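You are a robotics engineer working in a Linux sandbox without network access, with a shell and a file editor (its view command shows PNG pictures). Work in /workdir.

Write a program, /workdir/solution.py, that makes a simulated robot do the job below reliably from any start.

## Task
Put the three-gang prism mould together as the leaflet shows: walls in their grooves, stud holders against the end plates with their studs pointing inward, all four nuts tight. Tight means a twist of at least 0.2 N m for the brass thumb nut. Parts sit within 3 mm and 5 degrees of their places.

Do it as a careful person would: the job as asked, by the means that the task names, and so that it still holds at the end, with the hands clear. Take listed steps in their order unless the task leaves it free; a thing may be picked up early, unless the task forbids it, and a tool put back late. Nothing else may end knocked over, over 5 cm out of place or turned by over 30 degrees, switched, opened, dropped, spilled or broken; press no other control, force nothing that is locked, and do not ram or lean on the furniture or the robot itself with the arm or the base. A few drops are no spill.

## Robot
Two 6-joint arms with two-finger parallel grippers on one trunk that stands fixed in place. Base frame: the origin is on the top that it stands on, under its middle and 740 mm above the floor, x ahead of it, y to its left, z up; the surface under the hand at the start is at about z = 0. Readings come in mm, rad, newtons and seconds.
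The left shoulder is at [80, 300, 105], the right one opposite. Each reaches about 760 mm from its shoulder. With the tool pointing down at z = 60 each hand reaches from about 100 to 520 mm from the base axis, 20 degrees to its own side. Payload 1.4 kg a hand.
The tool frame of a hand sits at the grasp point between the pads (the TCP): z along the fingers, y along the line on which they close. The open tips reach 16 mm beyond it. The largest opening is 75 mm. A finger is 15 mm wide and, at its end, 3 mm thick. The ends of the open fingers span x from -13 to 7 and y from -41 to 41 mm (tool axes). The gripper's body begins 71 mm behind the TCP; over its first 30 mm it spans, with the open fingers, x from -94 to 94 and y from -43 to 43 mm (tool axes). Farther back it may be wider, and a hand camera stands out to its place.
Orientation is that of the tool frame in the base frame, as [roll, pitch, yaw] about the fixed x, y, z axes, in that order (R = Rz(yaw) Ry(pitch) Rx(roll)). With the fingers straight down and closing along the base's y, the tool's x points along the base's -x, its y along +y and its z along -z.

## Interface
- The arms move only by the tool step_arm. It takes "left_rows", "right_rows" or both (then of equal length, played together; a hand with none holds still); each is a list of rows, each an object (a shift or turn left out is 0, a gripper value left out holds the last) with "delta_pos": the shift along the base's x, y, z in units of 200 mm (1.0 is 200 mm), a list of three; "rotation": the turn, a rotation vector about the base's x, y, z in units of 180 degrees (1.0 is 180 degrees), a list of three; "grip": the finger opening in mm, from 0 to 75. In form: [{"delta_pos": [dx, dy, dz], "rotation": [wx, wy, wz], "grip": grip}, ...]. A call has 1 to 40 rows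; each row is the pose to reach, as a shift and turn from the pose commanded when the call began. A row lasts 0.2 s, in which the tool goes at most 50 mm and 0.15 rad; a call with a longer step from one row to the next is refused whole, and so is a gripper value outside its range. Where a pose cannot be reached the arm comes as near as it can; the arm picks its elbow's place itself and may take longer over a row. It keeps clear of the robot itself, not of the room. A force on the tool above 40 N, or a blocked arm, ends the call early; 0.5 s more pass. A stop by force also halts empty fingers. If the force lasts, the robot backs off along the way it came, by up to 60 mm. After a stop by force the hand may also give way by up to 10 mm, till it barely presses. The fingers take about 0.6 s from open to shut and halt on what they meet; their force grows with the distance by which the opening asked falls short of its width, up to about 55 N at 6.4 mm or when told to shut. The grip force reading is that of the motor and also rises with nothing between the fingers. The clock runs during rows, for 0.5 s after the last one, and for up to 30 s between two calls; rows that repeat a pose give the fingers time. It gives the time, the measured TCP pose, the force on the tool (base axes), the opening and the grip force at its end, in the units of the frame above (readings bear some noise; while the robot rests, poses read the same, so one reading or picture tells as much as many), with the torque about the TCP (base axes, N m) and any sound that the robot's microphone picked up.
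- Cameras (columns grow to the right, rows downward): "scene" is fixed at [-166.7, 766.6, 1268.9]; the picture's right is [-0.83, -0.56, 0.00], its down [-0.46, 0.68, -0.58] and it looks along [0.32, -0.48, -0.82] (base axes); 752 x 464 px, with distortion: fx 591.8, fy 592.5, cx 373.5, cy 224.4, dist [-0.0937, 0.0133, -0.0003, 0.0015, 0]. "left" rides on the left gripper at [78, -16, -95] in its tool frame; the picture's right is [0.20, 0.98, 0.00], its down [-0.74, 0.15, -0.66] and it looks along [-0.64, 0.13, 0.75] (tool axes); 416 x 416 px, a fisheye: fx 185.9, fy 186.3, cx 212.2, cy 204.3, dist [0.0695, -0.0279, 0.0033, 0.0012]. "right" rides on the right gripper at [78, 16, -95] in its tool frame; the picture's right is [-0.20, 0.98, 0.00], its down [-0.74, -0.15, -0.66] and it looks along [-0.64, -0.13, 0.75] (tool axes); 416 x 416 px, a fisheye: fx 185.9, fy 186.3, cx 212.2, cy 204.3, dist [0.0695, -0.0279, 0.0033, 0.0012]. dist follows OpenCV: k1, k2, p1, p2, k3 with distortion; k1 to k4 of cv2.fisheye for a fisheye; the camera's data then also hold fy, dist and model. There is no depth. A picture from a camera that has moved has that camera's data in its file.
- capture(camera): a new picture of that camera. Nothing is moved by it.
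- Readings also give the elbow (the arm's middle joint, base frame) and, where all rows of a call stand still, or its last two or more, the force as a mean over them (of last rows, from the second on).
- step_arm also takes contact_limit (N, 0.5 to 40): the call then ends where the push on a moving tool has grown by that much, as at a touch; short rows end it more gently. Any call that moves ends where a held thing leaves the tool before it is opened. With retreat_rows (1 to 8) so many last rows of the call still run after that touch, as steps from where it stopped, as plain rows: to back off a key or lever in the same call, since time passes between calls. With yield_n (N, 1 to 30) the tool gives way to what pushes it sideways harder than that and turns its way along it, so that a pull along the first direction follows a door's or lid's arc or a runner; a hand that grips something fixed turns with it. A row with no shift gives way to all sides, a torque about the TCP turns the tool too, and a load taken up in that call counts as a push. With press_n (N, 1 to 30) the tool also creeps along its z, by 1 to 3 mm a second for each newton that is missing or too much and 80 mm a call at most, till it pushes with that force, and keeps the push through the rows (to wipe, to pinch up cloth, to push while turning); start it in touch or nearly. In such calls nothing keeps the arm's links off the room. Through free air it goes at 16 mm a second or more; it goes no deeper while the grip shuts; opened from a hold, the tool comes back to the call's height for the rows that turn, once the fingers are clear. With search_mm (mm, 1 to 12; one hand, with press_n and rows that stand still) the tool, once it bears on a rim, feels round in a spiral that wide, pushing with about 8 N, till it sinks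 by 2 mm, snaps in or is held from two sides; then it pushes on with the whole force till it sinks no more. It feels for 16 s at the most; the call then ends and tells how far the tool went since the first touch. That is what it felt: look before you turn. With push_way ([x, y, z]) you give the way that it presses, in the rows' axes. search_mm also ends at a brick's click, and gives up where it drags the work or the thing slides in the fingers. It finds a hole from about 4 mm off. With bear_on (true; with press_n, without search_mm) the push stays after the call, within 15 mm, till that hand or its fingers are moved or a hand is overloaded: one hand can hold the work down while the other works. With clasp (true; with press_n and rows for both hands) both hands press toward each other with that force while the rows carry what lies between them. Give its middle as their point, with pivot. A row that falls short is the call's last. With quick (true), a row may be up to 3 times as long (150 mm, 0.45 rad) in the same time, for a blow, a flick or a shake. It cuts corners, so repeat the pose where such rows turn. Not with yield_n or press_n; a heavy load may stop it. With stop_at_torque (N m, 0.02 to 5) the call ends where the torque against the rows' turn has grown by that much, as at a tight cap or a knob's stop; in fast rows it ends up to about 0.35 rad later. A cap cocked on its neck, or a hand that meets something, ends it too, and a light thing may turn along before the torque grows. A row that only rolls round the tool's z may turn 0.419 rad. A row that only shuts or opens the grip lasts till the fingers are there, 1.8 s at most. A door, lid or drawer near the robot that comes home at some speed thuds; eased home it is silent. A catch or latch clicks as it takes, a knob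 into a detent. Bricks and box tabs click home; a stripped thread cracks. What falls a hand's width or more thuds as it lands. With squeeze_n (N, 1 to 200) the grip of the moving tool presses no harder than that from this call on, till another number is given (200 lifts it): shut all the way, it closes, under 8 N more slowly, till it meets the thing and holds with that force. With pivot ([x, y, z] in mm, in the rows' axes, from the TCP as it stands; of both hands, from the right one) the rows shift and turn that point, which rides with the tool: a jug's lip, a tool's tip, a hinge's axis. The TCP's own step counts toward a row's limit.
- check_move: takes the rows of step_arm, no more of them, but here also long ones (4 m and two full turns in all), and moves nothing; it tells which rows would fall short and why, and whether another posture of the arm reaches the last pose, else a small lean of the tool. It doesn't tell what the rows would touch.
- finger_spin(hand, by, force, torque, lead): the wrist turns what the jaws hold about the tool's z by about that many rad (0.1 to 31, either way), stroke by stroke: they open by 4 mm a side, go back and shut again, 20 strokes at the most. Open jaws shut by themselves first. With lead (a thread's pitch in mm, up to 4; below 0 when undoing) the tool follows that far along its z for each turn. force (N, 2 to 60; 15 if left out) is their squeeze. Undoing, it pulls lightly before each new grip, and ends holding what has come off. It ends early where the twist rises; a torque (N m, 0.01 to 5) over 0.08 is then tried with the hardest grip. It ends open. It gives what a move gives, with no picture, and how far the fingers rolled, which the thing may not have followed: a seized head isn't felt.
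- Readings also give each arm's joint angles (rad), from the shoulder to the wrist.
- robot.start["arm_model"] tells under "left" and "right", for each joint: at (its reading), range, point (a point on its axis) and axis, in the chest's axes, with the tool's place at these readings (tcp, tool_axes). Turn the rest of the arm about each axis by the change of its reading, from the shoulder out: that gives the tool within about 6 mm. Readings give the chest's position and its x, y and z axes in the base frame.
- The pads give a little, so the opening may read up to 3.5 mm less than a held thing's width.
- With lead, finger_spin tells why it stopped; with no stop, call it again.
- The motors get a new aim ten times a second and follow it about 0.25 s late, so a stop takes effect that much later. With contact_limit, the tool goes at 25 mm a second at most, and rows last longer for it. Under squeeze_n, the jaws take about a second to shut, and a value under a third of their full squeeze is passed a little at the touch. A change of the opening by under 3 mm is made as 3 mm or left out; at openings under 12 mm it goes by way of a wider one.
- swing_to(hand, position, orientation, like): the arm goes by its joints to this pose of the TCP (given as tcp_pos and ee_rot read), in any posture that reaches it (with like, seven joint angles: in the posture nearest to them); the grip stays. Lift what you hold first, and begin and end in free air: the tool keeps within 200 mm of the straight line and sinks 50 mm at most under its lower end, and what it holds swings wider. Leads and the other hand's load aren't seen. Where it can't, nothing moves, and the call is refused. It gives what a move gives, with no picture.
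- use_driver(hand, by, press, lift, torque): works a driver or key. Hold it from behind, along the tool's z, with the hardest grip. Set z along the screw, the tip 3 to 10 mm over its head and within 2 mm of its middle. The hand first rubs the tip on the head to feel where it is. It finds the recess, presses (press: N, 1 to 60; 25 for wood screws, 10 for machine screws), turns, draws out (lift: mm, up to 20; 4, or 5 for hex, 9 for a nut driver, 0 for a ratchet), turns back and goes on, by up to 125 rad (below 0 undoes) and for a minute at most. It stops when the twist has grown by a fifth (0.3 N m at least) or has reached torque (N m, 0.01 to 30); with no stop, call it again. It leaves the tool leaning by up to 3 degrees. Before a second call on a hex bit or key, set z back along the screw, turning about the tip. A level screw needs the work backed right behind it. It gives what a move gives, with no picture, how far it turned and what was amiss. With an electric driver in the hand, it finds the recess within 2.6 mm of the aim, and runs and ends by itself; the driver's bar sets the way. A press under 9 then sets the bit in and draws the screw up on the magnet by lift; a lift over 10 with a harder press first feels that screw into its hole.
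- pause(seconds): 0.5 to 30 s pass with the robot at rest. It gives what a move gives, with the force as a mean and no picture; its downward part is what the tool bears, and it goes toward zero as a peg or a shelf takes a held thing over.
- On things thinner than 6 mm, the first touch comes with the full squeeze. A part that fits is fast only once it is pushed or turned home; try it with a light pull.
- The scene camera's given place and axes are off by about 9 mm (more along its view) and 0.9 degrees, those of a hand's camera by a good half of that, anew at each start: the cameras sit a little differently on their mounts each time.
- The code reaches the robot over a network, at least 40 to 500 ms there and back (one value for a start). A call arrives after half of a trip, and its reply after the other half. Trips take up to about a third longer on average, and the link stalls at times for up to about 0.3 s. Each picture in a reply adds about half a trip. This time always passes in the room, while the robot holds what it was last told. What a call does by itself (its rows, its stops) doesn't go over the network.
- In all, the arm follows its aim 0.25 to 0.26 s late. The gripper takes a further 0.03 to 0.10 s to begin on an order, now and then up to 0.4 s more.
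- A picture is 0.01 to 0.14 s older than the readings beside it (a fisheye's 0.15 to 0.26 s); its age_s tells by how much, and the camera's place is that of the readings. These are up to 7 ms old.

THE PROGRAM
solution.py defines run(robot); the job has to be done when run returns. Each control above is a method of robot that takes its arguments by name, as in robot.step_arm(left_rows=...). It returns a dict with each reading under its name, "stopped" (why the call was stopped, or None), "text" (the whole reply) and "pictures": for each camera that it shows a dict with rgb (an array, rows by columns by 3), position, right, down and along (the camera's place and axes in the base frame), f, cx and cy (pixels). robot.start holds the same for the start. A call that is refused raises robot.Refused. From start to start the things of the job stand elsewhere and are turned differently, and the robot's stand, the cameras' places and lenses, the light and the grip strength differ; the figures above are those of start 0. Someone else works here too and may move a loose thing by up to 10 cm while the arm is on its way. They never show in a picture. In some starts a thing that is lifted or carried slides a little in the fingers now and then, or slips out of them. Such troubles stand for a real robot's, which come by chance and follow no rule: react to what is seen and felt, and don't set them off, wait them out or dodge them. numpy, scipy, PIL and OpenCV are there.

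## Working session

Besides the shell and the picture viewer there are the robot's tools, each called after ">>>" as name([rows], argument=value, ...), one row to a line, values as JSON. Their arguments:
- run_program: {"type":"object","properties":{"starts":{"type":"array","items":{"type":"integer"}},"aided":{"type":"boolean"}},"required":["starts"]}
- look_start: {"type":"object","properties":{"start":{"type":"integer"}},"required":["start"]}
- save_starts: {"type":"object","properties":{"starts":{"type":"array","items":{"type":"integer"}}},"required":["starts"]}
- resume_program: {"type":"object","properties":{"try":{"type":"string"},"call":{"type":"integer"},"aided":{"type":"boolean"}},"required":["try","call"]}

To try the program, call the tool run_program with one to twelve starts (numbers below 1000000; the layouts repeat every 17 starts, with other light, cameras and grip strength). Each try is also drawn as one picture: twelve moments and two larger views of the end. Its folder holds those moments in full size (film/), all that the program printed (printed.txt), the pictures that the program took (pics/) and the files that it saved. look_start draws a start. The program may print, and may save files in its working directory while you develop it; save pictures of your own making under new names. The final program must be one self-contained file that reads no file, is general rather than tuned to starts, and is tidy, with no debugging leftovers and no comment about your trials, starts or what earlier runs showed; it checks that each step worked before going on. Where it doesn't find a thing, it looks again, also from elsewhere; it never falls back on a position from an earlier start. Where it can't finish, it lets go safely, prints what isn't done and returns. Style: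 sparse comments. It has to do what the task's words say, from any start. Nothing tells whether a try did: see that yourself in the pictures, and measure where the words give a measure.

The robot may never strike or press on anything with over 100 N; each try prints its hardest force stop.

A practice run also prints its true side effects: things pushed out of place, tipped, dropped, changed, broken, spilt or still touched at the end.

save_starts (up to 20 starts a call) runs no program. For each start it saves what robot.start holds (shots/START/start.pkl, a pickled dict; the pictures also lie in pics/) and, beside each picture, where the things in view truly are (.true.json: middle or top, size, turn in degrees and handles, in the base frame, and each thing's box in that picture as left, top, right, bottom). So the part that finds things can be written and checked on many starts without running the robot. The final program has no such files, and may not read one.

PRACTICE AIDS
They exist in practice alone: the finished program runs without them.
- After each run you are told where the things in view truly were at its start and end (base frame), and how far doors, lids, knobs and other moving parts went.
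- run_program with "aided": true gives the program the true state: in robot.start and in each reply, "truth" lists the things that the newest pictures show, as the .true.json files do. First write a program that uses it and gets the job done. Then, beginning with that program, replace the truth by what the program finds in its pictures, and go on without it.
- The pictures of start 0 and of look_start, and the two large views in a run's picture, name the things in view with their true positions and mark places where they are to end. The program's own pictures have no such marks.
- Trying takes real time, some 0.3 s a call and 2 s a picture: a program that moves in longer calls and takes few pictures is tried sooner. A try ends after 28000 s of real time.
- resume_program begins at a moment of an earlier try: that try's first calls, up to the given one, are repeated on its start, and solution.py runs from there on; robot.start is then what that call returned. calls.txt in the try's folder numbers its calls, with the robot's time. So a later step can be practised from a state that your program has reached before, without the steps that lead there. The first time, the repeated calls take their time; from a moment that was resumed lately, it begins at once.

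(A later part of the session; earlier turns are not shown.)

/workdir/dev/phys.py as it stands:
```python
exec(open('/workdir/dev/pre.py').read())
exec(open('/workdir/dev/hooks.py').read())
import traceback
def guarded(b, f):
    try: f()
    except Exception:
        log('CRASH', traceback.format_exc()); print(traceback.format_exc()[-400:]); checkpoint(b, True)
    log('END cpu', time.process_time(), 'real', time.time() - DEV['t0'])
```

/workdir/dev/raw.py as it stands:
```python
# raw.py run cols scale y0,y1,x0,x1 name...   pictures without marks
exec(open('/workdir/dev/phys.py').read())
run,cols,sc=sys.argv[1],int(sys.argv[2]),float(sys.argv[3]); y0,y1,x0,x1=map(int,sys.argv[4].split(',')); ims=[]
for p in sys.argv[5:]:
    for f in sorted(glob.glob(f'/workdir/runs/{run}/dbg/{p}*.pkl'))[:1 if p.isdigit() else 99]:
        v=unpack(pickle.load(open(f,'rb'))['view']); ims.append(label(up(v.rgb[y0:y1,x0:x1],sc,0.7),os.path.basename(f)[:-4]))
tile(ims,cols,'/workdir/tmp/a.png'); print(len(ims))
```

```bash
cd /workdir; awk -F'[][ ]' '$2>=256 && $2<=360' runs/033_start43/log.txt | grep -vE "review|weighed|CHECK|mould" | cut -c1-150 | sed -n 8,62p;  awk -F'[][ ]' '$2>=345 && $2<=359' runs/033_start43/log.txt | grep -vE "review|weighed|CHECK|mould" | cut -c1-150; python3 dev/raw.py 033_start43 4 1.1 0,330,0,416 0281 0284 0288 0293 0297 0306 0348 0358; awk -F'[][ ]' '$2>=112 && $2<=160' runs/033_start49/log.txt | grep -vE "review|weighed|CHECK|mould|sight" | cut -c1-150 | head -30
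```

```text
[264 604s] sight wall [ 0.52 -0.47  0.26] [-0.18 -0.07  0.05] 0.96 77.59
[264 604s] before closing [ 0.75 -0.55  1.2 ]
[265 606s] closed 9.90 54.10
[266 608s]   reach [0.25 0.17 0.56 0.15 0.14 0.1 ]
[267 608s] held [ 0.1  -0.08  1.08  0.   -0.24  0.12] 0.93 42.75 at [ 1.59  0.   27.76]
[267 608s] route left 4 1.35
[271 616s] held [ 0.18 -0.05  0.64 -0.08 -0.24  0.1 ] 0.89 42.72 at [ 1.57 -0.08 28.85]
[271 616s] OFFSET [-2.55  0.93  0.24] [0.13 0.46 0.23] [-0.5 -0.8 -3.9]
[273 619s] held [-0.06 -0.07  0.06 -0.03 -0.15  0.1 ] 0.93 42.71 at [ 1.65 -0.01 28.4 ]
[273 619s] OFFSET [-0.64  2.23 44.68] [0.28 0.16 0.  ] [-0.9  0.8 -5.4]
[275 622s] held [-0.01 -0.01  0.24 -0.03  0.05  0.03] 0.94 42.70 at [ 1.51 -0.06 28.47]
[275 622s] OFFSET [-1.06 -0.74 46.78] [ 0.03 -0.01  0.2 ] [-2.1  1.  -4.8]
[277 625s] held [-0.08 -0.08 -0.04 -0.03 -0.03  0.06] 0.96 42.70 at [ 1.67 -0.   28.64]
[277 625s] OFFSET [-0.5  -1.72 42.06] [-0.04  0.21 -0.39] [-0.4  0.3 -5.9]
[279 628s] held [-0.09 -0.06 -0.03 -0.01 -0.11  0.05] 0.96 42.71 at [ 1.55 -0.07 28.37]
[279 628s] OFFSET [-0.48  1.99 46.22] [-0.08  0.26  0.22] [-0.9 -1.4 -4.1]
[281 631s] held [-0.13 -0.05 -0.07 -0.02 -0.1   0.04] 0.96 42.70 at [ 1.51 -0.06 28.38]
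[281 631s] OFFSET [-0.32 -1.64 44.86] [-0.05  0.19  0.17] [-0.3 -0.3 -3.8]
[284 641s] held wide [ 1.17  0.18  1.91  0.01 -9.17 -0.21] 0.95 0.88 0.57
[284 641s] held [ 1.17  0.18  1.91  0.01 -9.17 -0.21] 0.95 42.09 at [-1.73  0.17 30.21]
[284 641s] OFFSET [-4.   -1.66 23.81] [0.66 9.52 0.78] [-0.5  1.1 -0.7]
[284 641s] RESULT wall 0 0 [-4.   -1.66 23.81] [0.66 9.52 0.78]
[285 644s]   reach [ -0.79   1.67 -10.41   1.44   0.5   -0.4 ]
[288 654s] held wide [-1.09  0.06  1.12  0.06 -9.97 -0.2 ] 0.92 0.81 0.66
[288 654s] held [-1.09  0.06  1.12  0.06 -9.97 -0.2 ] 0.92 40.25 at [-8.02  0.21 30.57]
[288 654s] OFFSET [-7.9  -1.41 19.72] [-0.56 10.9   0.85] [-3.4  4.7 -2.2]
[288 654s] RESULT wall 0 1 [-7.9  -1.41 19.72] [-0.56 10.9   0.85]
[289 657s]   reach [-49.91  71.51 -12.7   20.37  14.25  -2.27]
[290 659s] TEXT left hand out of reach, approached as far as the arm can: row 2 (row 2: the arm can't take that pose from this posture; short by 0.0 m
[293 661s] held [ 2.34 -0.19 -0.61 -0.01  0.43  0.06] 0.95 41.77 at [-8.02  0.21 30.57]
[293 661s] OFFSET [-81.76 -39.91  37.62] [-10.71  22.56   2.39] [ 2. -3.  2.]
[293 661s] RESULT wall 0 2 [-81.76 -39.91  37.62] [-10.71  22.56   2.39]
[294 664s]   reach [ 0.45  0.26  1.48  0.12 -0.18 -0.07]
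[294 664s] route left 4 -2.02
[298 672s] held [ 2.29 -0.13 -1.12 -0.02  0.43  0.03] 0.96 41.80 at [-5.46  0.02 30.02]
[298 672s] OFFSET [-83.74 -32.1  -19.47] [-8.78 22.8   0.29] [ 1.3 -3.  -0.8]
[298 672s] route left 4 -1.36
[302 681s] held [-0.05 -0.07 -0.33 -0.02  0.13  0.04] 0.95 41.79 at [-5.51  0.08 29.51]
[302 681s] OFFSET [-88.06 -33.58 -17.14] [-9.28 23.82  0.34] [ 0.  -0.3 -0.7]
[302 681s] route left 4 -4.45
[306 689s] held [-0.05  0.01 -0.24  0.01  0.   -0.04] 0.97 41.80 at [-5.49  0.02 29.19]
[306 689s] OFFSET [-82.39 -31.39 -19.71] [-8.6  22.37  0.31] [-3.9  4.9 -4.1]
[306 689s] TROUBLE the wall cannot be set in as it is held
[307 693s]   reach [ 0.08  2.29  0.97  0.27 -0.06  0.07]
[307 693s] route left 4 0.60
[311 706s] held [ 0.36  0.29  2.21  0.01 -0.59  0.09] 0.99 42.03 at [-5.53  0.03 28.95]
[313 710s]   reach [ 0.24 -0.3   1.44  0.04 -0.23  0.18]
[315 714s] set down [ 1.2   1.01 -2.24  0.6  -0.66 -0.13]
[317 717s]   reach [-1.31  0.09  0.32 -0.12  0.1  -0.  ]
[317 717s] PLAN wall 4.56 left [291.2  451.01   0.  ] [ 0.21  0.   -0.98] [298.47 -40.58  10.  ] True [ 4.56 19.74]
[318 719s] route left 4 1.50
[322 728s] sight wall [-0.06  0.02 -0.14] [-0.11 -0.16  0.02] 0.95 71.93
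[323 730s]   reach [-0.68  1.72  0.09  0.14 -0.11  0.16]
[324 730s] sight wall [ 0.7  -1.27  0.03] [-0.09 -0.14 -0.26] 0.97 74.03
[326 734s]   reach [-0.22  0.68  0.04 -0.13 -0.03  0.08]
[345 772s] route left 4 1.50
[349 779s] sight wall [-0.04 -0.09 -1.08] [ 0.07 -0.01 -0.01] 0.94 59.17
[350 781s]   reach [ 0.09 -0.5   0.44 -0.21 -0.2  -0.03]
[351 781s] sight wall [0.16 0.02 0.17] [ 0.03 -0.    0.14] 0.92 68.85
[354 787s]   reach [-0.71  1.9   0.59  0.2  -0.09 -0.02]
[355 787s] sight wall [ 0.25 -1.15  0.2 ] [-0.03 -0.   -0.12] 0.96 58.06
[355 787s] before closing [-0.46  0.75  0.8 ]
[356 789s] closed 9.90 54.40
[357 791s]   reach [ 0.17 -0.09 -1.09 -0.36 -0.32 -0.13]
[358 791s] held [ 0.19 -0.06 -0.12 -0.1  -0.11  0.  ] 0.99 41.77 at [-10.69   0.    26.1 ]
[358 791s] route left 6 -15.88
[358 791s] TROUBLE there is no free way for the left hand
[359 795s]   reach [ 0.31 -1.5  -0.78 -0.51 -0.12  0.05]
[359 795s] route left 6 -14.13
[359 795s] TROUBLE there is no free way for the left hand
6
[112 290s] held [ 0.19  0.06  0.63  0.24 -0.19  0.07] 0.81 102.31 at [ 2.79  0.01 28.14]
[112 290s] OFFSET [-0.3  -0.83 -0.46] [-0.14  0.52  0.13] [-2.1  1.  -0.6]
[112 290s] RESULT end 0 0 [-0.3  -0.83 -0.46] [-0.14  0.52  0.13]
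[114 294s]   reach [-0.19 -0.11  2.22 -0.2  -0.19  0.03]
[115 294s] INSPECT end [ 0.45 -0.09 -0.12] [-0.07 -0.03  0.01] 0.86 154.93
[115 294s] PLAN end 6.63 left [212.01 364.91   0.  ] [ 0.21 -0.   -0.98] [ 110. -150.    0.] False [ inf 6.63]
[116 298s] route left 4 1.50
[121 306s]   reach [ 0.97 -0.63  0.22 -0.02 -0.09 -0.13]
[123 308s]   reach [ 0.44  0.42 -0.23 -0.04 -0.18  0.35]
[124 308s] before closing [1.33 0.72 0.23]
[125 310s] closed 13.80 55.20
[126 313s]   reach [-0.81 -0.51 -0.93 -0.18  0.16 -0.06]
[127 313s] held [ 0.09 -0.1  -0.42 -0.21 -0.24  0.04] 0.84 87.30 at [-6.23  0.   28.19]
[127 313s] route left 4 -5.96
[129 323s] TEXT left hand out of reach, approached as far as the arm can: row 34 (row 34: the arm would meet the other arm; short by 12.0 mm and 0.035
[131 325s] TEXT left hand out of reach, approached as far as the arm can: row 2 (row 2: the arm would meet the other arm; short by 16.0 mm and 0.017 r
[133 326s] held [-0.25  0.04 -0.1  -0.02 -0.53  0.11] 0.94 87.76 at [-6.26 -0.01 27.74]
[134 329s] TEXT left hand out of reach, approached as far as the arm can: row 2 (row 2: the arm would meet the other arm; short by 11.0 mm and 0.017 r
[136 331s] TEXT left hand out of reach, approached as far as the arm can: row 2 (row 2: the arm would meet the other arm; short by 11.0 mm and 0.017 r
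[137 332s]   reach [-15.25   4.99 -60.29   2.83  -0.84  -3.45]
[138 335s] TROUBLE the left arm refused a move (it found no way there; nothing moved)
[139 338s]   reach [ -5.06   7.87 -14.3    2.67   1.66   0.12]
[139 338s] route left 4 -3.07
[140 340s] TEXT left hand out of reach, approached as far as the arm can: row 3 (row 3: the arm would meet the other arm; short by 11.0 mm and 0.017 r
[140 340s] TROUBLE the left arm refused a move (it found no way there; nothing moved)
[141 342s]   reach [0.01 0.07 4.93 0.02 0.   0.  ]
[141 342s] route left 4 1.50
[144 358s] STOPPED stopped in row 3 (left hand): the held thing left the tool; the commanded pose is now the measured one
[144 358s] TEXT stopped in row 3 (left hand): the held thing left the tool; the commanded pose is now the measured one
[145 359s] TROUBLE stopped in row 3 (left hand): the held thing left the tool; the commanded pose is now the measured one
```

View /workdir/tmp/a.png

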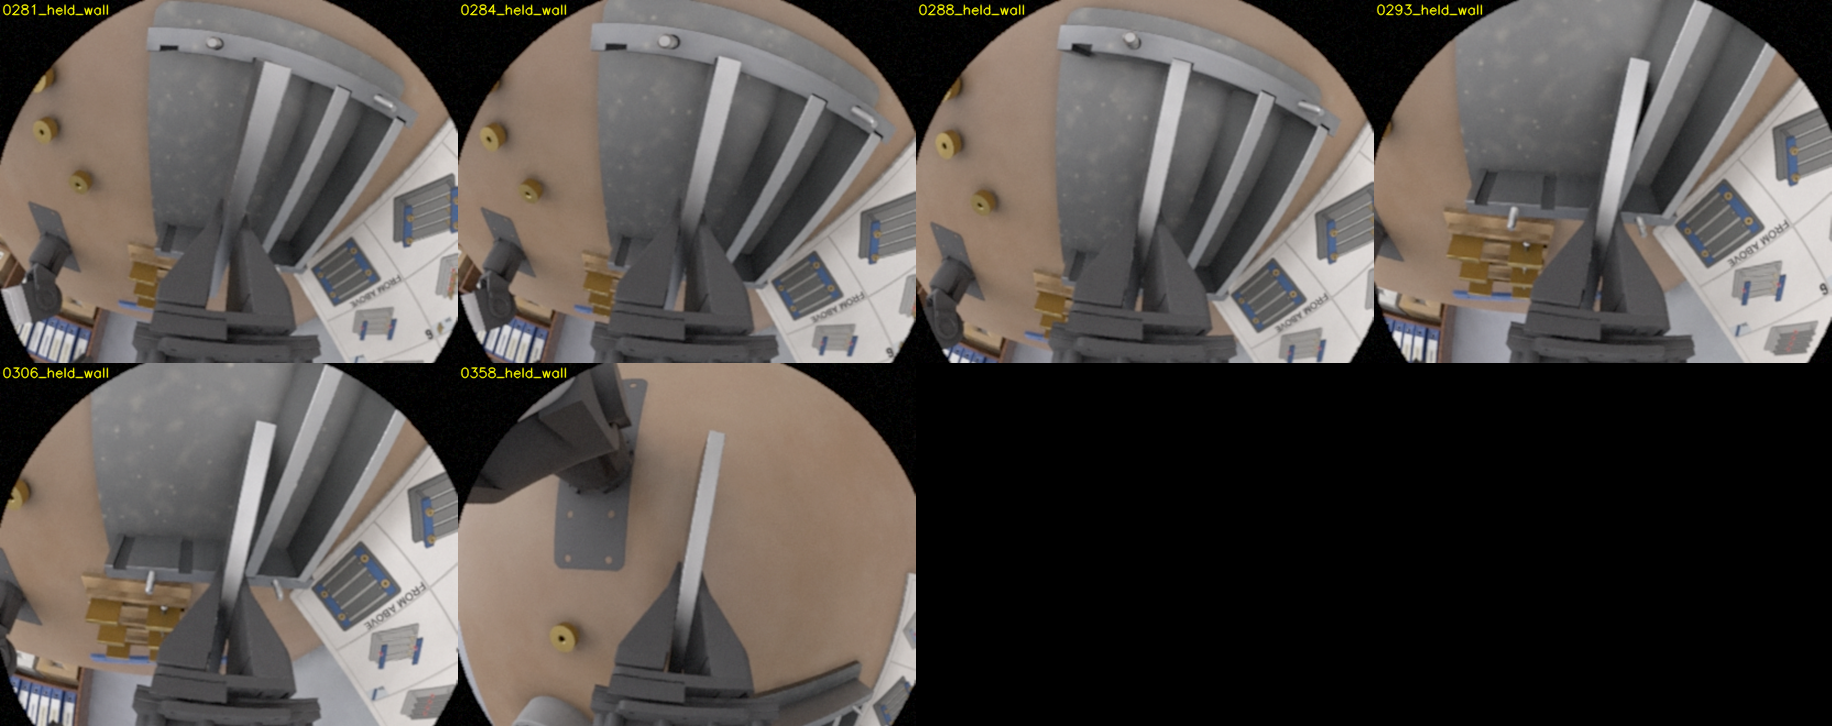

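```bash
cd /workdir; cat src/c_view.py | sed -n 1,310p
```

```text
# ---------------------------------------------------------------- pictures and edge fitting

def sample(image, uv):
    flat = uv.reshape(-1, 2).astype(np.float32)
    pad = -len(flat) % 512
    grid = np.concatenate([flat, np.zeros((pad, 2), np.float32)]).reshape(-1, 512, 2)
    values = cv2.remap(image, grid, None, cv2.INTER_LINEAR, borderMode=cv2.BORDER_REPLICATE)
    return values.reshape((-1,) + image.shape[2:])[:len(flat)].reshape(uv.shape[:-1] + image.shape[2:])


class View:
    """A picture with its lens, its pose and a mask of the pixels that show the room."""

    def __init__(self, picture):
        self.rgb = np.asarray(picture["rgb"])
        self.fisheye = picture.get("model") == "fisheye"
        self.focal = np.array([picture["f"], picture.get("fy", picture["f"])])
        self.centre = np.array([picture["cx"], picture["cy"]])
        self.dist = np.array(picture.get("dist", np.zeros(5)), float)
        u, _, vt = np.linalg.svd(np.stack([picture["right"], picture["down"], picture["along"]], 1))
        self.pose = frame(picture["position"], u @ vt)
        h, w = self.rgb.shape[:2]
        self.mask = np.zeros((h, w), np.uint8)
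        self.mask[3:-3, 3:-3] = 1
        if self.fisheye:
            v, u = np.mgrid[:h, :w]
            self.mask &= np.hypot(u - self.centre[0], v - self.centre[1]) < 1.13 * self.focal[0]
        self.clear, self.open, self.hand = self.mask, self.mask, []

    def project(self, P):
        """Pixels of points given in the camera's frame."""
        x, y, z, k = P[..., 0], P[..., 1], P[..., 2], self.dist
        if self.fisheye:
            r = np.hypot(x, y) + 1e-9
            angle = np.minimum(np.arctan2(r, z), 1.6)
            t = angle * angle
            scale = angle * (1 + t * (k[0] + t * (k[1] + t * (k[2] + t * k[3])))) / r
            return np.stack([x * scale, y * scale], -1) * self.focal + self.centre
        a, b = np.clip(x / np.maximum(z, 1), -1.2, 1.2), np.clip(y / np.maximum(z, 1), -1.2, 1.2)
        t = a * a + b * b
        scale = 1 + t * (k[0] + t * (k[1] + t * k[4]))
        return np.stack([a * scale + 2 * k[2] * a * b + k[3] * (t + 2 * a * a),
                         b * scale + 2 * k[3] * a * b + k[2] * (t + 2 * b * b)], -1) * self.focal + self.centre

    def pixels(self, points):
        return self.project(apply(inv(self.pose), points))

    def rays(self, uv):
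        """Unit directions, in the camera's frame, of pixels."""
        uv = np.asarray(uv, float)
        guess = (uv - self.centre) / self.focal
        for _ in range(8):
            r = np.linalg.norm(guess, axis=-1, keepdims=True) + 1e-9
            ray = np.concatenate([guess * np.sin(r) / r, np.cos(r)] if self.fisheye else [guess, np.ones_like(r)], -1)
            guess = guess + (uv - self.project(100 * ray)) / self.focal
        return unit(ray)

    def shows(self, uv, mask):
        h, w = mask.shape
        u, v = np.rint(uv[..., 0]).astype(int), np.rint(uv[..., 1]).astype(int)
        return mask[np.clip(v, 0, h - 1), np.clip(u, 0, w - 1)] > 0

    def sees(self, points):
        """Which points lie in the picture and not behind the hand."""
        P = apply(inv(self.pose), points)
        uv = self.project(P)
        seen = self.shows(uv, self.mask) & (P[:, 2] > 0)
        for planes in self.hand:
            doubt = np.flatnonzero(seen & ~self.shows(uv, self.clear))
            rate = P[doubt] @ planes[:, :3].T
            t = (1.2 - planes[:, 3]) / np.where(np.abs(rate) < 1e-9, 1e-9, rate)
            enter, leave = np.where(rate < 0, t, 0).max(1), np.where(rate < 0, 1, t).min(1)
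            seen[doubt] = enter > np.minimum(leave, 1)
        return seen

    @lru_cache(4)
    def image(self):
        return self.rgb.astype(np.float32)

    @cached_property
    def ridges(self):
        """Thinned edges as vectors at twice their angle."""
        image = cv2.GaussianBlur(self.image(), (0, 0), 0.8)
        gx, gy = [steps(cv2.Sobel(image, -1, dx, 1 - dx, scale=1 / 8), image) for dx in (1, 0)]
        xx, xy, yy = np.sum(gx * gx, -1), np.sum(gx * gy, -1), np.sum(gy * gy, -1)
        level = cv2.blur(image.mean(-1), (9, 9)) / 100 + 0.2
        strength, angle = np.sqrt(np.hypot(xx - yy, 2 * xy) / level), np.arctan2(2 * xy, xx - yy)
        grid = np.stack(np.meshgrid(*[np.arange(n, dtype=np.float32) for n in strength.shape[::-1]]), -1)
        across = np.stack([np.cos(angle / 2), np.sin(angle / 2)], -1)
        ridge = np.maximum(*[cv2.remap(strength, grid + s * across, None, cv2.INTER_LINEAR) for s in (-1, 1)]) <= strength
        return ((clearness(strength) * ridge * self.mask)[..., None] * np.stack([np.cos(angle), np.sin(angle)], -1)).astype(np.float16)

    @lru_cache(16)
    def field(self, blur):
        return cv2.GaussianBlur(self.ridges.astype(np.float32), (0, 0), blur) * (2.5 * blur)

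    @cached_property
    def tints(self):
        r, g, b = np.moveaxis(np.log(cv2.GaussianBlur(self.image(), (0, 0), 0.8) + 6), -1, 0)
        lit = self.mask > 0
        warm, yellow = r - b, g - 0.46 * r - 0.54 * b
        warm, yellow = warm - np.percentile(warm[lit], 15), yellow - np.median(yellow[lit])
        grey, top = ramp(warm, 0.48, 0.22) * ramp(warm, -0.4, -0.2), np.median(np.r_[warm[lit & (warm > 0.3)], 0.6])
        tints = dict(steel=grey, blue=ramp(warm, -0.2, -0.45), brass=ramp(yellow, 0.09, 0.2) * ramp(warm, 0.3, 0.5),
                     wood=ramp(warm - top, 0.03, 0.2), white=grey * ramp(g - np.median(g[lit]), 0.15, 0.45))
        return {material: np.rint(255 * tint).astype(np.uint8) for material, tint in tints.items()}

    @lru_cache(8)
    def colour(self, material):
        """From 0 to 1, how well each pixel shows this material."""
        return self.tints[material] / np.float32(255)

    def match(self, blur, uv, normal):
        """How well the picture shows edges with these normals at these pixels: about 1 on a clear edge."""
        found = sample(self.field(blur), uv)
        return np.minimum(found[..., 0] * (normal[..., 0] ** 2 - normal[..., 1] ** 2) + found[..., 1] * 2 * normal[..., 0] * normal[..., 1], 1)


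def steps(change, colour):
    """A change of colour, weighted so that a change of tint counts more than one of light."""
    light = change.mean(-1, keepdims=True)
    return np.concatenate([light, 1.15 * (change - light * colour / (colour.mean(-1, keepdims=True) + 5))], -1)


def clearness(strength):
    return strength ** 2 / (strength ** 2 + 4.0 ** 2)


class Edges:
    """The edges of some parts as a view should show them, and the steps in colour found across them."""
    STEP = 0.5

    def __init__(self, view, parts, others, pivot):
        eye = view.pose[:3, 3]
        columns = []
        for shape, T in parts:
            P, tangent, tags, weight = shape.edges_from(apply(inv(T), eye))
            columns.append((apply(T, P), tangent @ T[:3, :3].T, tags, weight))
        P, tangent, tags, weight = [np.concatenate(c) for c in zip(*columns)]
        keep = view.sees(P)
        for shape, T in list(parts) + list(others):
            if len(shape.boxes):
                keep[keep] = ~blocked(apply(inv(T), P[keep]), apply(inv(T), eye), shape.boxes)
        P, tangent, tags = P[keep], tangent[keep], tags[keep]
        uv = view.pixels(P)
        slope = np.stack([view.pixels(P + 0.01 * e) - uv for e in (X, Y, Z)], -1) / 0.01
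        along = np.einsum("nij,nj->ni", slope, tangent)
        stretch = np.linalg.norm(along, axis=1)
        along = unit(along)
        normal = along[:, ::-1] * (1, -1)
        self.view, self.points, self.tags, self.uv, self.normal, self.stretch = view, P, tags, uv, normal, stretch
        self.motion = np.concatenate([slope, np.cross((P - pivot)[:, None], slope)], -1)
        self.jacobian = np.einsum("ni,nij->nj", normal, self.motion)
        self.offsets = np.arange(-5, 5.01, self.STEP)
        if not len(P):
            self.strength = np.zeros((0, len(self.offsets)))
            self.weight = np.zeros(0)
            return
        line = uv[:, None] + self.offsets[:, None] * normal[:, None]
        spread = np.clip(stretch, 0.7, 1.5)[:, None, None] * along[:, None]
        spread[tags == "hole"] *= 0.5
        profile = sum(sample(view.image(), line + s * spread) for s in (-1, 0, 1)) / 3
        profile = cv2.GaussianBlur(profile, (7, 1), 1.0)
        change = steps(np.gradient(profile, self.STEP, axis=1), profile)
        level = np.sqrt(profile.mean(-1).mean(-1, keepdims=True) / 100 + 0.2)
        self.strength = np.linalg.norm(change, axis=-1) / level * view.shows(line, view.mask)
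        self.weight = weight[keep] * np.clip(stretch * 1.2, 0.05, 1) * self.apart()

    def apart(self):
        """Low for samples that run too close beside another edge to be told from it."""
        _, near = cKDTree(self.uv).query(self.uv, [k + 1 for k in range(min(14, len(self.uv)))])
        d = self.uv[near] - self.uv[:, None]
        across = np.abs(np.sum(d * self.normal[:, None], -1))
        beside = np.sum(d * d, -1) - across ** 2 < (2.2 * np.maximum(self.stretch, 0.5)[:, None]) ** 2
        beside &= (np.abs(np.sum(self.normal[near] * self.normal[:, None], -1)) > 0.8) & (across > 0.45)
        nearest = np.where(beside, across, 9).min(1)
        return np.clip((nearest - 1.5) / 2.5, 0.1, 1)

    def peaks(self, count=4):
        """Offsets and strengths of the strongest steps across each sample."""
        s = self.strength
        mid, left, right = s[:, 1:-1], s[:, :-2], s[:, 2:]
        height = np.where((mid >= left) & (mid > right) & (left > 0) & (right > 0), mid, 0)
        place = self.offsets[1:-1] + self.STEP * 0.5 * (left - right) / np.minimum(left - 2 * mid + right, -1e-6)
        best = np.argsort(-height, 1)[:, :count]
        return np.take_along_axis(place, best, 1), np.take_along_axis(height, best, 1)


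def search(edges, spread, rng):
    """Distinct nudges from a normal prior, best first, that lay the edges on those of their pictures."""
    n = spread.shape[1]
    total = sum(e.weight.sum() for e in edges)
    picks = [(e, rng.choice(len(e.uv), 1 + int(160 * e.weight.sum() / total), p=e.weight / e.weight.sum())) for e in edges if len(e.uv)]
    J = np.concatenate([e.jacobian[i] for e, i in picks]) @ spread
    metric = J.T @ J / len(J)

    def score(tries, blur):
        found = [e.view.match(blur, e.uv[i] + (tries @ (e.motion[i] @ spread).reshape(-1, n).T).reshape(len(tries), -1, 2), e.normal[i])
                 for e, i in picks]
        return np.concatenate(found, 1).mean(1) - 0.005 * np.sum(tries * tries, 1)

    size = np.sqrt(np.trace(metric))
    blurs = [b for b in (6.0, 3.5, 2.0) if b < size / 2.2] + [1.2, 1.2, 1.2]
    kept = rng.normal(size=(int(np.clip(150 * size, 400, 2500)), n)) * 1.2
    kept = kept[np.argsort(-score(kept, blurs[0]))[:40]]
    for blur, count in zip(blurs, np.geomspace(36, 12, len(blurs)).astype(int)):
        stride = np.linalg.cholesky(np.linalg.inv(metric * n / (1.3 * blur) ** 2 + 3 * np.eye(n)))
        tries = kept[:, None] + (rng.normal(size=(len(kept), 24, n)) * np.linspace(0, 1.5, 24)[:, None]) @ stride.T
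        scores = score(tries.reshape(-1, n), blur).reshape(len(kept), -1)
        kept = tries[np.arange(len(kept)), scores.argmax(1)][np.argsort(-scores.max(1))[:count]]
    distinct = []
    for u in kept:
        if all((u - v) @ metric @ (u - v) > 1.0 for v in distinct):
            distinct.append(u)
    return [spread @ u for u in distinct]


class Fit:
    """Moves parts as one body, within a prior given as a 6 x n square root of a covariance, onto a picture's edges."""

    def __init__(self, views, parts, spread, pivot, others=(), seek=3):
        self.pivot, self.spread = np.array(pivot, float), spread
        self.look = lambda: [Edges(v, [(s, self.moved(T)) for s, T in parts], others, self.pivot + self.nudge[:3]) for v in views]
        self.nudge = np.zeros(6)
        self.support = self.seen = 0.0
        self.merit = -1.0
        self.info = np.zeros((6, 6))
        self.edges = self.look()
        if sum(len(e.uv) for e in self.edges) < 8:
            return
        best = dict(vars(self))
        for self.nudge in search(self.edges, spread, np.random.default_rng(0))[:seek] if seek else [self.nudge]:
            if self.settle() and self.merit > best["merit"]:
                best = dict(vars(self))
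            if best["support"] > 0.9:
                break
        vars(self).update(best)

    def settle(self):
        for widths in ((1.6, 1.3, 1.1), (1.0, 0.8, 0.7)):
            self.edges = self.look()
            if sum(len(e.uv) for e in self.edges) < 8:
                return False
            self.refine(widths)
        return True

    def moved(self, T):
        centre = frame(self.pivot)
        return nudged(centre, self.nudge) @ inv(centre) @ T

    def refine(self, widths):
        edges = [e for e in self.edges if len(e.uv)]
        J = np.concatenate([e.jacobian for e in edges])
        weight = np.concatenate([e.weight for e in edges])
        place, height = [np.concatenate(c) for c in zip(*[e.peaks() for e in edges])]
        rows, step = np.arange(len(J)), np.zeros(6)
        A = J @ self.spread
        now = np.linalg.lstsq(self.spread, self.nudge, rcond=None)[0]
        for width in np.repeat(widths, 2):
            miss = place - (J @ step)[:, None]
            trust = clearness(height) / (1 + (miss / width) ** 2) ** 2
            best = np.argmax(trust * (0.5 + height / (height.max(1, keepdims=True) + 1e-6)), 1)
            w = weight * trust[rows, best] / 0.8 ** 2
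            u = np.linalg.solve(A.T @ (w[:, None] * A) + np.eye(len(now)), A.T @ (w * place[rows, best]) - now)
            step = self.spread @ u
        self.nudge = np.r_[self.nudge[:3] + step[:3], rotvec(rot(step[3:]) @ rot(self.nudge[3:]))]
        self.info = J.T @ (w[:, None] * J)
        self.miss = miss[rows, best]
        self.hit = (np.abs(self.miss) < 1.0) * np.clip(height[rows, best] / 2.0 - 0.5, 0, 1)
        self.tags = np.concatenate([e.tags for e in edges])
        self.points = np.concatenate([e.points for e in edges])
        self.weight = weight
        self.seen = weight.sum()
        self.support = weight @ self.hit / self.seen
        self.merit = weight @ (self.hit * clearness(height[rows, best]) * (1 - self.miss ** 2 / 2)) / self.seen - 0.005 * np.sum((now + u) ** 2)


def prior(shift, turn):
    """Independent standard deviations in mm and degrees, each one number or three."""
    sigma = np.r_[np.ones(3) * shift, np.ones(3) * turn * DEG]
    return np.diag(sigma)[:, sigma > 0]


def about(spread, pivot, other):
    """A prior about one pivot as one about another."""
    return np.vstack([spread[:3] + np.cross(spread[3:].T, np.subtract(other, pivot)).T, spread[3:]])


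def joined(*spreads):
    """The prior of the sum of independent nudges."""
    values, vectors = np.linalg.eigh(sum(s @ s.T for s in spreads))
    return (vectors * np.sqrt(np.maximum(values, 0)))[:, values > 1e-10]


def mask_hand(view, mount, opening):
    """Takes the hand's own fingers and body out of the view's mask, and notes how far off they are."""
    hulls = [finger_points(h, side, opening) for h in FINGER_HULLS for side in (-1, 1)] + [np.array(RAIL, float)]
    hulls.append(np.array([(x, y, z) for x in (-75, -12) for y in (-30, 30) for z in (-90, -200)], float))
    hidden = np.zeros_like(view.mask)
    for corners in hulls:
        corners = apply(inv(mount), corners)
        t = np.linspace(0, 1, 4)[:, None, None, None]
        uv = view.project((corners[:, None] * t + corners * (1 - t)).reshape(-1, 3))
        cv2.fillConvexPoly(hidden, cv2.convexHull(np.rint(uv).astype(np.int32)), 1)
        view.hand.append(ConvexHull(corners).equations)
    view.clear = view.mask & (1 - cv2.dilate(hidden, cv2.getStructuringElement(cv2.MORPH_ELLIPSE, (7, 7))))
```

```bash
cd /workdir; cat src/cc_hunt.py
```

```text
# ---------------------------------------------------------------- looking for parts all over a picture

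COLOURS = dict(base="steel", end="steel", wall="steel", holder="brass", nut="brass", bar="blue", rack="wood", leaflet="white")
COUNTS = dict(rack=1, end=2, wall=4, holder=6, bar=2, nut=4)
# Turns about its x (degrees) in which a part can lie on a flat top, the usual one first.
RESTS = dict(base=(0,), rack=(0,), leaflet=(60,), end=(0, 90, -90), wall=(0, 90), bar=(0, 90), holder=(0, 90, -48), nut=(0, 90))


def middle_of(kind):
    return np.array((0, 0, SHAPES[kind].boxes[0, 1, 2] / 2))


def corners_of(kind):
    return np.array([c for box in SHAPES[kind].boxes for c in product(*box.T)])


def tinted(kind, T):
    """For a batch of poses, points that show the part's own colour: steel mirrors the table on all but its upper face."""
    shape, middle = SHAPES[kind], middle_of(kind)
    points = 0.65 * (shape.samples[np.linspace(0, len(shape.samples) - 1, 24).astype(int), 0] - middle)
    if kind in ("end", "wall"):
        up = T[..., None, 2, :3]
        points = np.where(np.abs(up) == np.abs(up).max(-1, keepdims=True), np.sign(up) * (90, 5, HEIGHT / 2), points * (1.3, 0.5, 1))
    return apply(T, middle + points)


def rivals(kind, T):
    """The kinds and poses that look much like this one."""
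    centre = frame(middle_of(kind))
    flips = [T, T @ centre @ frame(turn=Z * np.pi) @ inv(centre)]
    if kind in ("end", "wall"):
        return [("wall", T)] + [("end", flip) for flip in flips]
    return [(kind, flip) for flip in flips[:2 if kind == "holder" and abs(T[2, 1]) < 0.4 else 1]]


def hidden(points, view, things):
    """Which points these things hide from the view."""
    return np.any([blocked(apply(inv(T), points), apply(inv(T), view.pose[:3, 3]), shape.boxes) for shape, T in things]
                  + [np.zeros(len(points), bool)], 0)


def share(view, material, points, covers, unseen=1.0):
    """How far those of the points that are in sight show this material."""
    points = points[view.sees(points) & ~hidden(points, view, covers)]
    return sample(view.colour(material), view.pixels(points)).mean() if len(points) > 1 else unseen


def blot(view, mask, centres, radii):
    """Clears from the mask what these balls cover."""
    P = apply(inv(view.pose), centres)
    distance = np.linalg.norm(P, axis=1)
    for uv, radius, far, ahead in zip(view.project(P), np.broadcast_to(radii, len(P)), distance, P[:, 2] > 0):
        if ahead and far > 1.3 * radius:
            cv2.circle(mask, tuple(int(c) for c in uv), int(1.05 * view.focal[0] * np.arcsin(radius / far) + 1), 0, -1)
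    return mask


class Hunt:
    """Searches one view for the poses of one kind of part. A state is x, y, lift, yaw, pitch and roll of the part's middle."""

    def __init__(self, view, kind, floor, rng):
        self.view, self.kind, self.floor, self.rng = view, kind, floor, rng
        shape, self.middle = SHAPES[kind], middle_of(kind)
        picks = np.searchsorted(np.cumsum(shape.weights), (np.arange(90) + 0.5) / 90 * shape.weights.sum())
        self.samples = shape.samples[picks].astype(np.float32)
        self.corners = shape.samples[:, 0][ConvexHull(shape.samples[:, 0]).vertices] - self.middle
        self.corners = np.vstack([self.corners] + [rod[1] - self.middle for rod in shape.rods])
        self.size = np.linalg.norm(self.corners, axis=1).max()
        self.colour = view.colour(COLOURS[kind])

    def poses(self, states):
        x, y, lift, yaw, pitch, roll = states.T
        T = np.tile(np.eye(4), (len(states), 1, 1))
        T[:, :3, :3] = axis_turns(Z, yaw) @ axis_turns(Y, pitch) @ axis_turns(X, roll)
        z = self.floor(states[:, :2]) + np.abs(lift) - (T[:, 2, :3] @ self.corners.T).min(1)
        T[:, :3, 3] = np.c_[x, y, z] - T[:, :3, :3] @ self.middle
        return T

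    def score(self, states, blur):
        view = self.view
        T = self.poses(states)
        M = (inv(view.pose) @ T).astype(np.float32)
        P = apply(M, self.samples[:, 0])
        tangent, face, other = [self.samples[:, i] @ np.swapaxes(M[:, :3, :3], 1, 2) for i in (1, 2, 3)]
        sight, uv = -unit(P), view.project(P)
        along = view.project(P + tangent) - uv
        weight = np.clip(np.maximum(np.sum(face * sight, -1), np.sum(other * sight, -1)) / 0.3, 0, 1)
        weight *= np.minimum(np.linalg.norm(along, axis=-1) * np.linalg.norm(P, axis=-1) / view.focal[0], 1) * np.where(face @ view.pose[2, :3] < -0.5, 0.4, 1)
        seen = view.shows(uv, view.open)
        edges = np.sum(weight * seen * view.match(blur, uv, unit(along)[..., ::-1] * (1, -1)), 1) / (np.sum(weight * (0.4 + 0.6 * seen), 1) + 1)
        uv = view.pixels(tinted(self.kind, T))
        seen = view.shows(uv, view.open)
        colour = np.sum(seen * sample(cv2.GaussianBlur(self.colour, (0, 0), blur / 2), uv), 1) / np.sum(0.4 + 0.6 * seen, 1)
        return (edges + 0.15) * (0.25 + colour)

    def seeds(self, count, fresh, rests, wobble):
        """Random states under pixels of the part's colour."""
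        view, rng = self.view, self.rng
        chance = self.colour * fresh
        chance = (chance / (cv2.blur(self.colour, (31, 31)) + 0.05) if self.size < 100 else chance).ravel().astype(float)
        if chance.sum() < 5:
            return np.zeros((0, 6))
        v, u = np.unravel_index(rng.choice(len(chance), count, p=chance / chance.sum()), fresh.shape)
        states = np.zeros((count, 6))
        states[:, 3] = rng.uniform(-np.pi, np.pi, count)
        states[:, [2, 4, 5]] = rng.normal(size=(count, 3)) * wobble
        states[:, 5] += rng.choice(RESTS[self.kind][:rests], count) * DEG
        rays, eye = view.rays(np.c_[u, v]) @ view.pose[:3, :3].T, view.pose[:3, 3]
        under = lambda z: (eye + rays * ((z - eye[2]) / np.minimum(rays[:, 2], -0.01))[:, None])[:, :2]
        states[:, :2] = under(20)
        height = tinted(self.kind, self.poses(states))[np.arange(count), rng.integers(0, 24, count), 2]
        states[:, :2] = under(height if self.size < 100 else apply(self.poses(states), self.middle)[:, 2])
        if self.kind == "leaflet":
            states[:, 3] = np.arctan2(states[:, 1], states[:, 0]) - np.pi / 2 + rng.normal(0, 0.3, count)
        ahead, aside = (220, 330) if self.kind == "base" else (420, 400) if self.kind == "leaflet" else (600, 800)
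        return states[(rays[:, 2] < -0.1) & (np.abs(states[:, 0] - 360) < ahead) & (np.abs(states[:, 1]) < aside)]

    def best(self, states, scores, count, apart):
        """The best states, no two of them alike."""
        order = np.argsort(-scores)[:12 * count]
        marks = apply(self.poses(states[order]), [self.middle, self.middle + self.size * X, self.middle + self.size * Z / 3])
        free, kept = np.ones(len(order), bool), []
        while free.any() and len(kept) < count:
            i = np.argmax(free)
            kept.append(order[i])
            free &= np.linalg.norm(marks - marks[i], axis=-1).max(1) > apart
        return states[kept], scores[kept]

    def run(self, fresh, rests=1, wobble=(0, 0, 0), count=2500):
        """Likely poses with their scores, in the first so many rests, give or take a wobble in lift, pitch and roll."""
        states = self.seeds(count, fresh, rests, wobble)
        if not len(states):
            return []
        pixel = np.median(np.linalg.norm(np.c_[states[:, :2], 0 * states[:, 0]] - self.view.pose[:3, 3], axis=1)) / self.view.focal[0]
        blurs = [b for b in (8.0, 4.0) if b * pixel < self.size / 6] + [2.5, 2.5, 1.5, 1.5, 1.2]
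        free = np.r_[1, 1, wobble[0] / 10, 1.5 / self.size, np.sign(wobble[1:]) / (self.size, np.ptp(self.corners[:, 1:], axis=0).max() / 2)]
        scores = self.score(states, blurs[0])
        for blur, keep in zip(blurs, np.geomspace(50, 14, len(blurs)).astype(int)):
            states, _ = self.best(states, scores, keep, 0.5 * self.size)
            steps = self.rng.normal(size=(len(states), 20, 6)) * free * blur * pixel * np.linspace(0, 1.3, 20)[:, None]
            slide = self.rng.normal(size=steps.shape[:2]) * np.linspace(0, 0.03 * blur * self.size, 20)
            steps[..., :2] += slide[..., None] * np.c_[np.cos(states[:, 3]), np.sin(states[:, 3])][:, None]
            tries = states[:, None] + steps
            scores = self.score(tries.reshape(-1, 6), blur).reshape(len(states), -1)
            states, scores = tries[np.arange(len(states)), scores.argmax(1)], scores.max(1)
        states, scores = self.best(states, scores, 12, 0.25 * self.size)
        return list(zip(scores, self.poses(states)))
```

```bash
cd /workdir; grep -E "INSPECT|TIGHTEN" runs/033_start45/log.txt | cut -c1-100 | tail -18; python3 dev/raw.py 033_start45 4 1.1 0,330,0,416 0470 0499 0509 0550 0571 0574 0577 0605
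```

```text
[196 423s] INSPECT wall [ 0.19  0.14 -0.49] [-0.33 -0.04 -0.19] 0.96 70.14
[242 507s] INSPECT wall [-0.62  0.14 -0.43] [-0.18 -0.09 -0.21] 0.99 73.70
[269 557s] INSPECT wall [-0.05 -0.44  0.22] [ 0.12 -0.05  0.1 ] 0.96 67.43
[296 600s] INSPECT wall [ 0.07 -0.51 -0.  ] [0.06 0.01 0.15] 0.97 63.39
[354 695s] INSPECT holder [ 0.15  0.   -0.01] [0.06 0.3  0.01] 1.00 53.14
[391 761s] INSPECT holder [-0.21  0.27 -0.11] [ 0.12  0.3  -0.09] 0.97 59.59
[430 825s] INSPECT holder [0.29 0.15 0.44] [0.06 0.07 0.01] 0.93 58.55
[470 893s] INSPECT holder [-0.18  0.08  0.22] [-0.02 -0.06  0.02] 0.90 61.95
[509 960s] INSPECT holder [-0.39  0.04  0.1 ] [-0.04  0.03  0.17] 0.85 61.95
[550 1035s] INSPECT holder [-0.7  -0.01 -0.11] [-0.03  0.02  0.22] 0.89 55.95
[577 1083s] INSPECT bar [-0.7  -0.11  1.28] [-0.04  0.23  0.18] 0.92 105.54
[606 1131s] INSPECT bar [-0.06 -2.    1.33] [-0.1   0.14  0.44] 0.99 102.69
[635 1180s] TIGHTEN left 2.09 [ 0.31  0.   -0.95]
[762 1440s] TIGHTEN left 1.57 [ 0.41  0.   -0.91]
[891 1709s] TIGHTEN right 3.14 [ 0.  0. -1.]
[995 1923s] TIGHTEN right 2.27 [ 0.21  0.   -0.98]
[1075 2098s] TIGHTEN left 2.09 [ 0.31  0.   -0.95]
[1093 2127s] TIGHTEN right 3.14 [ 0.  0. -1.]
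7
```

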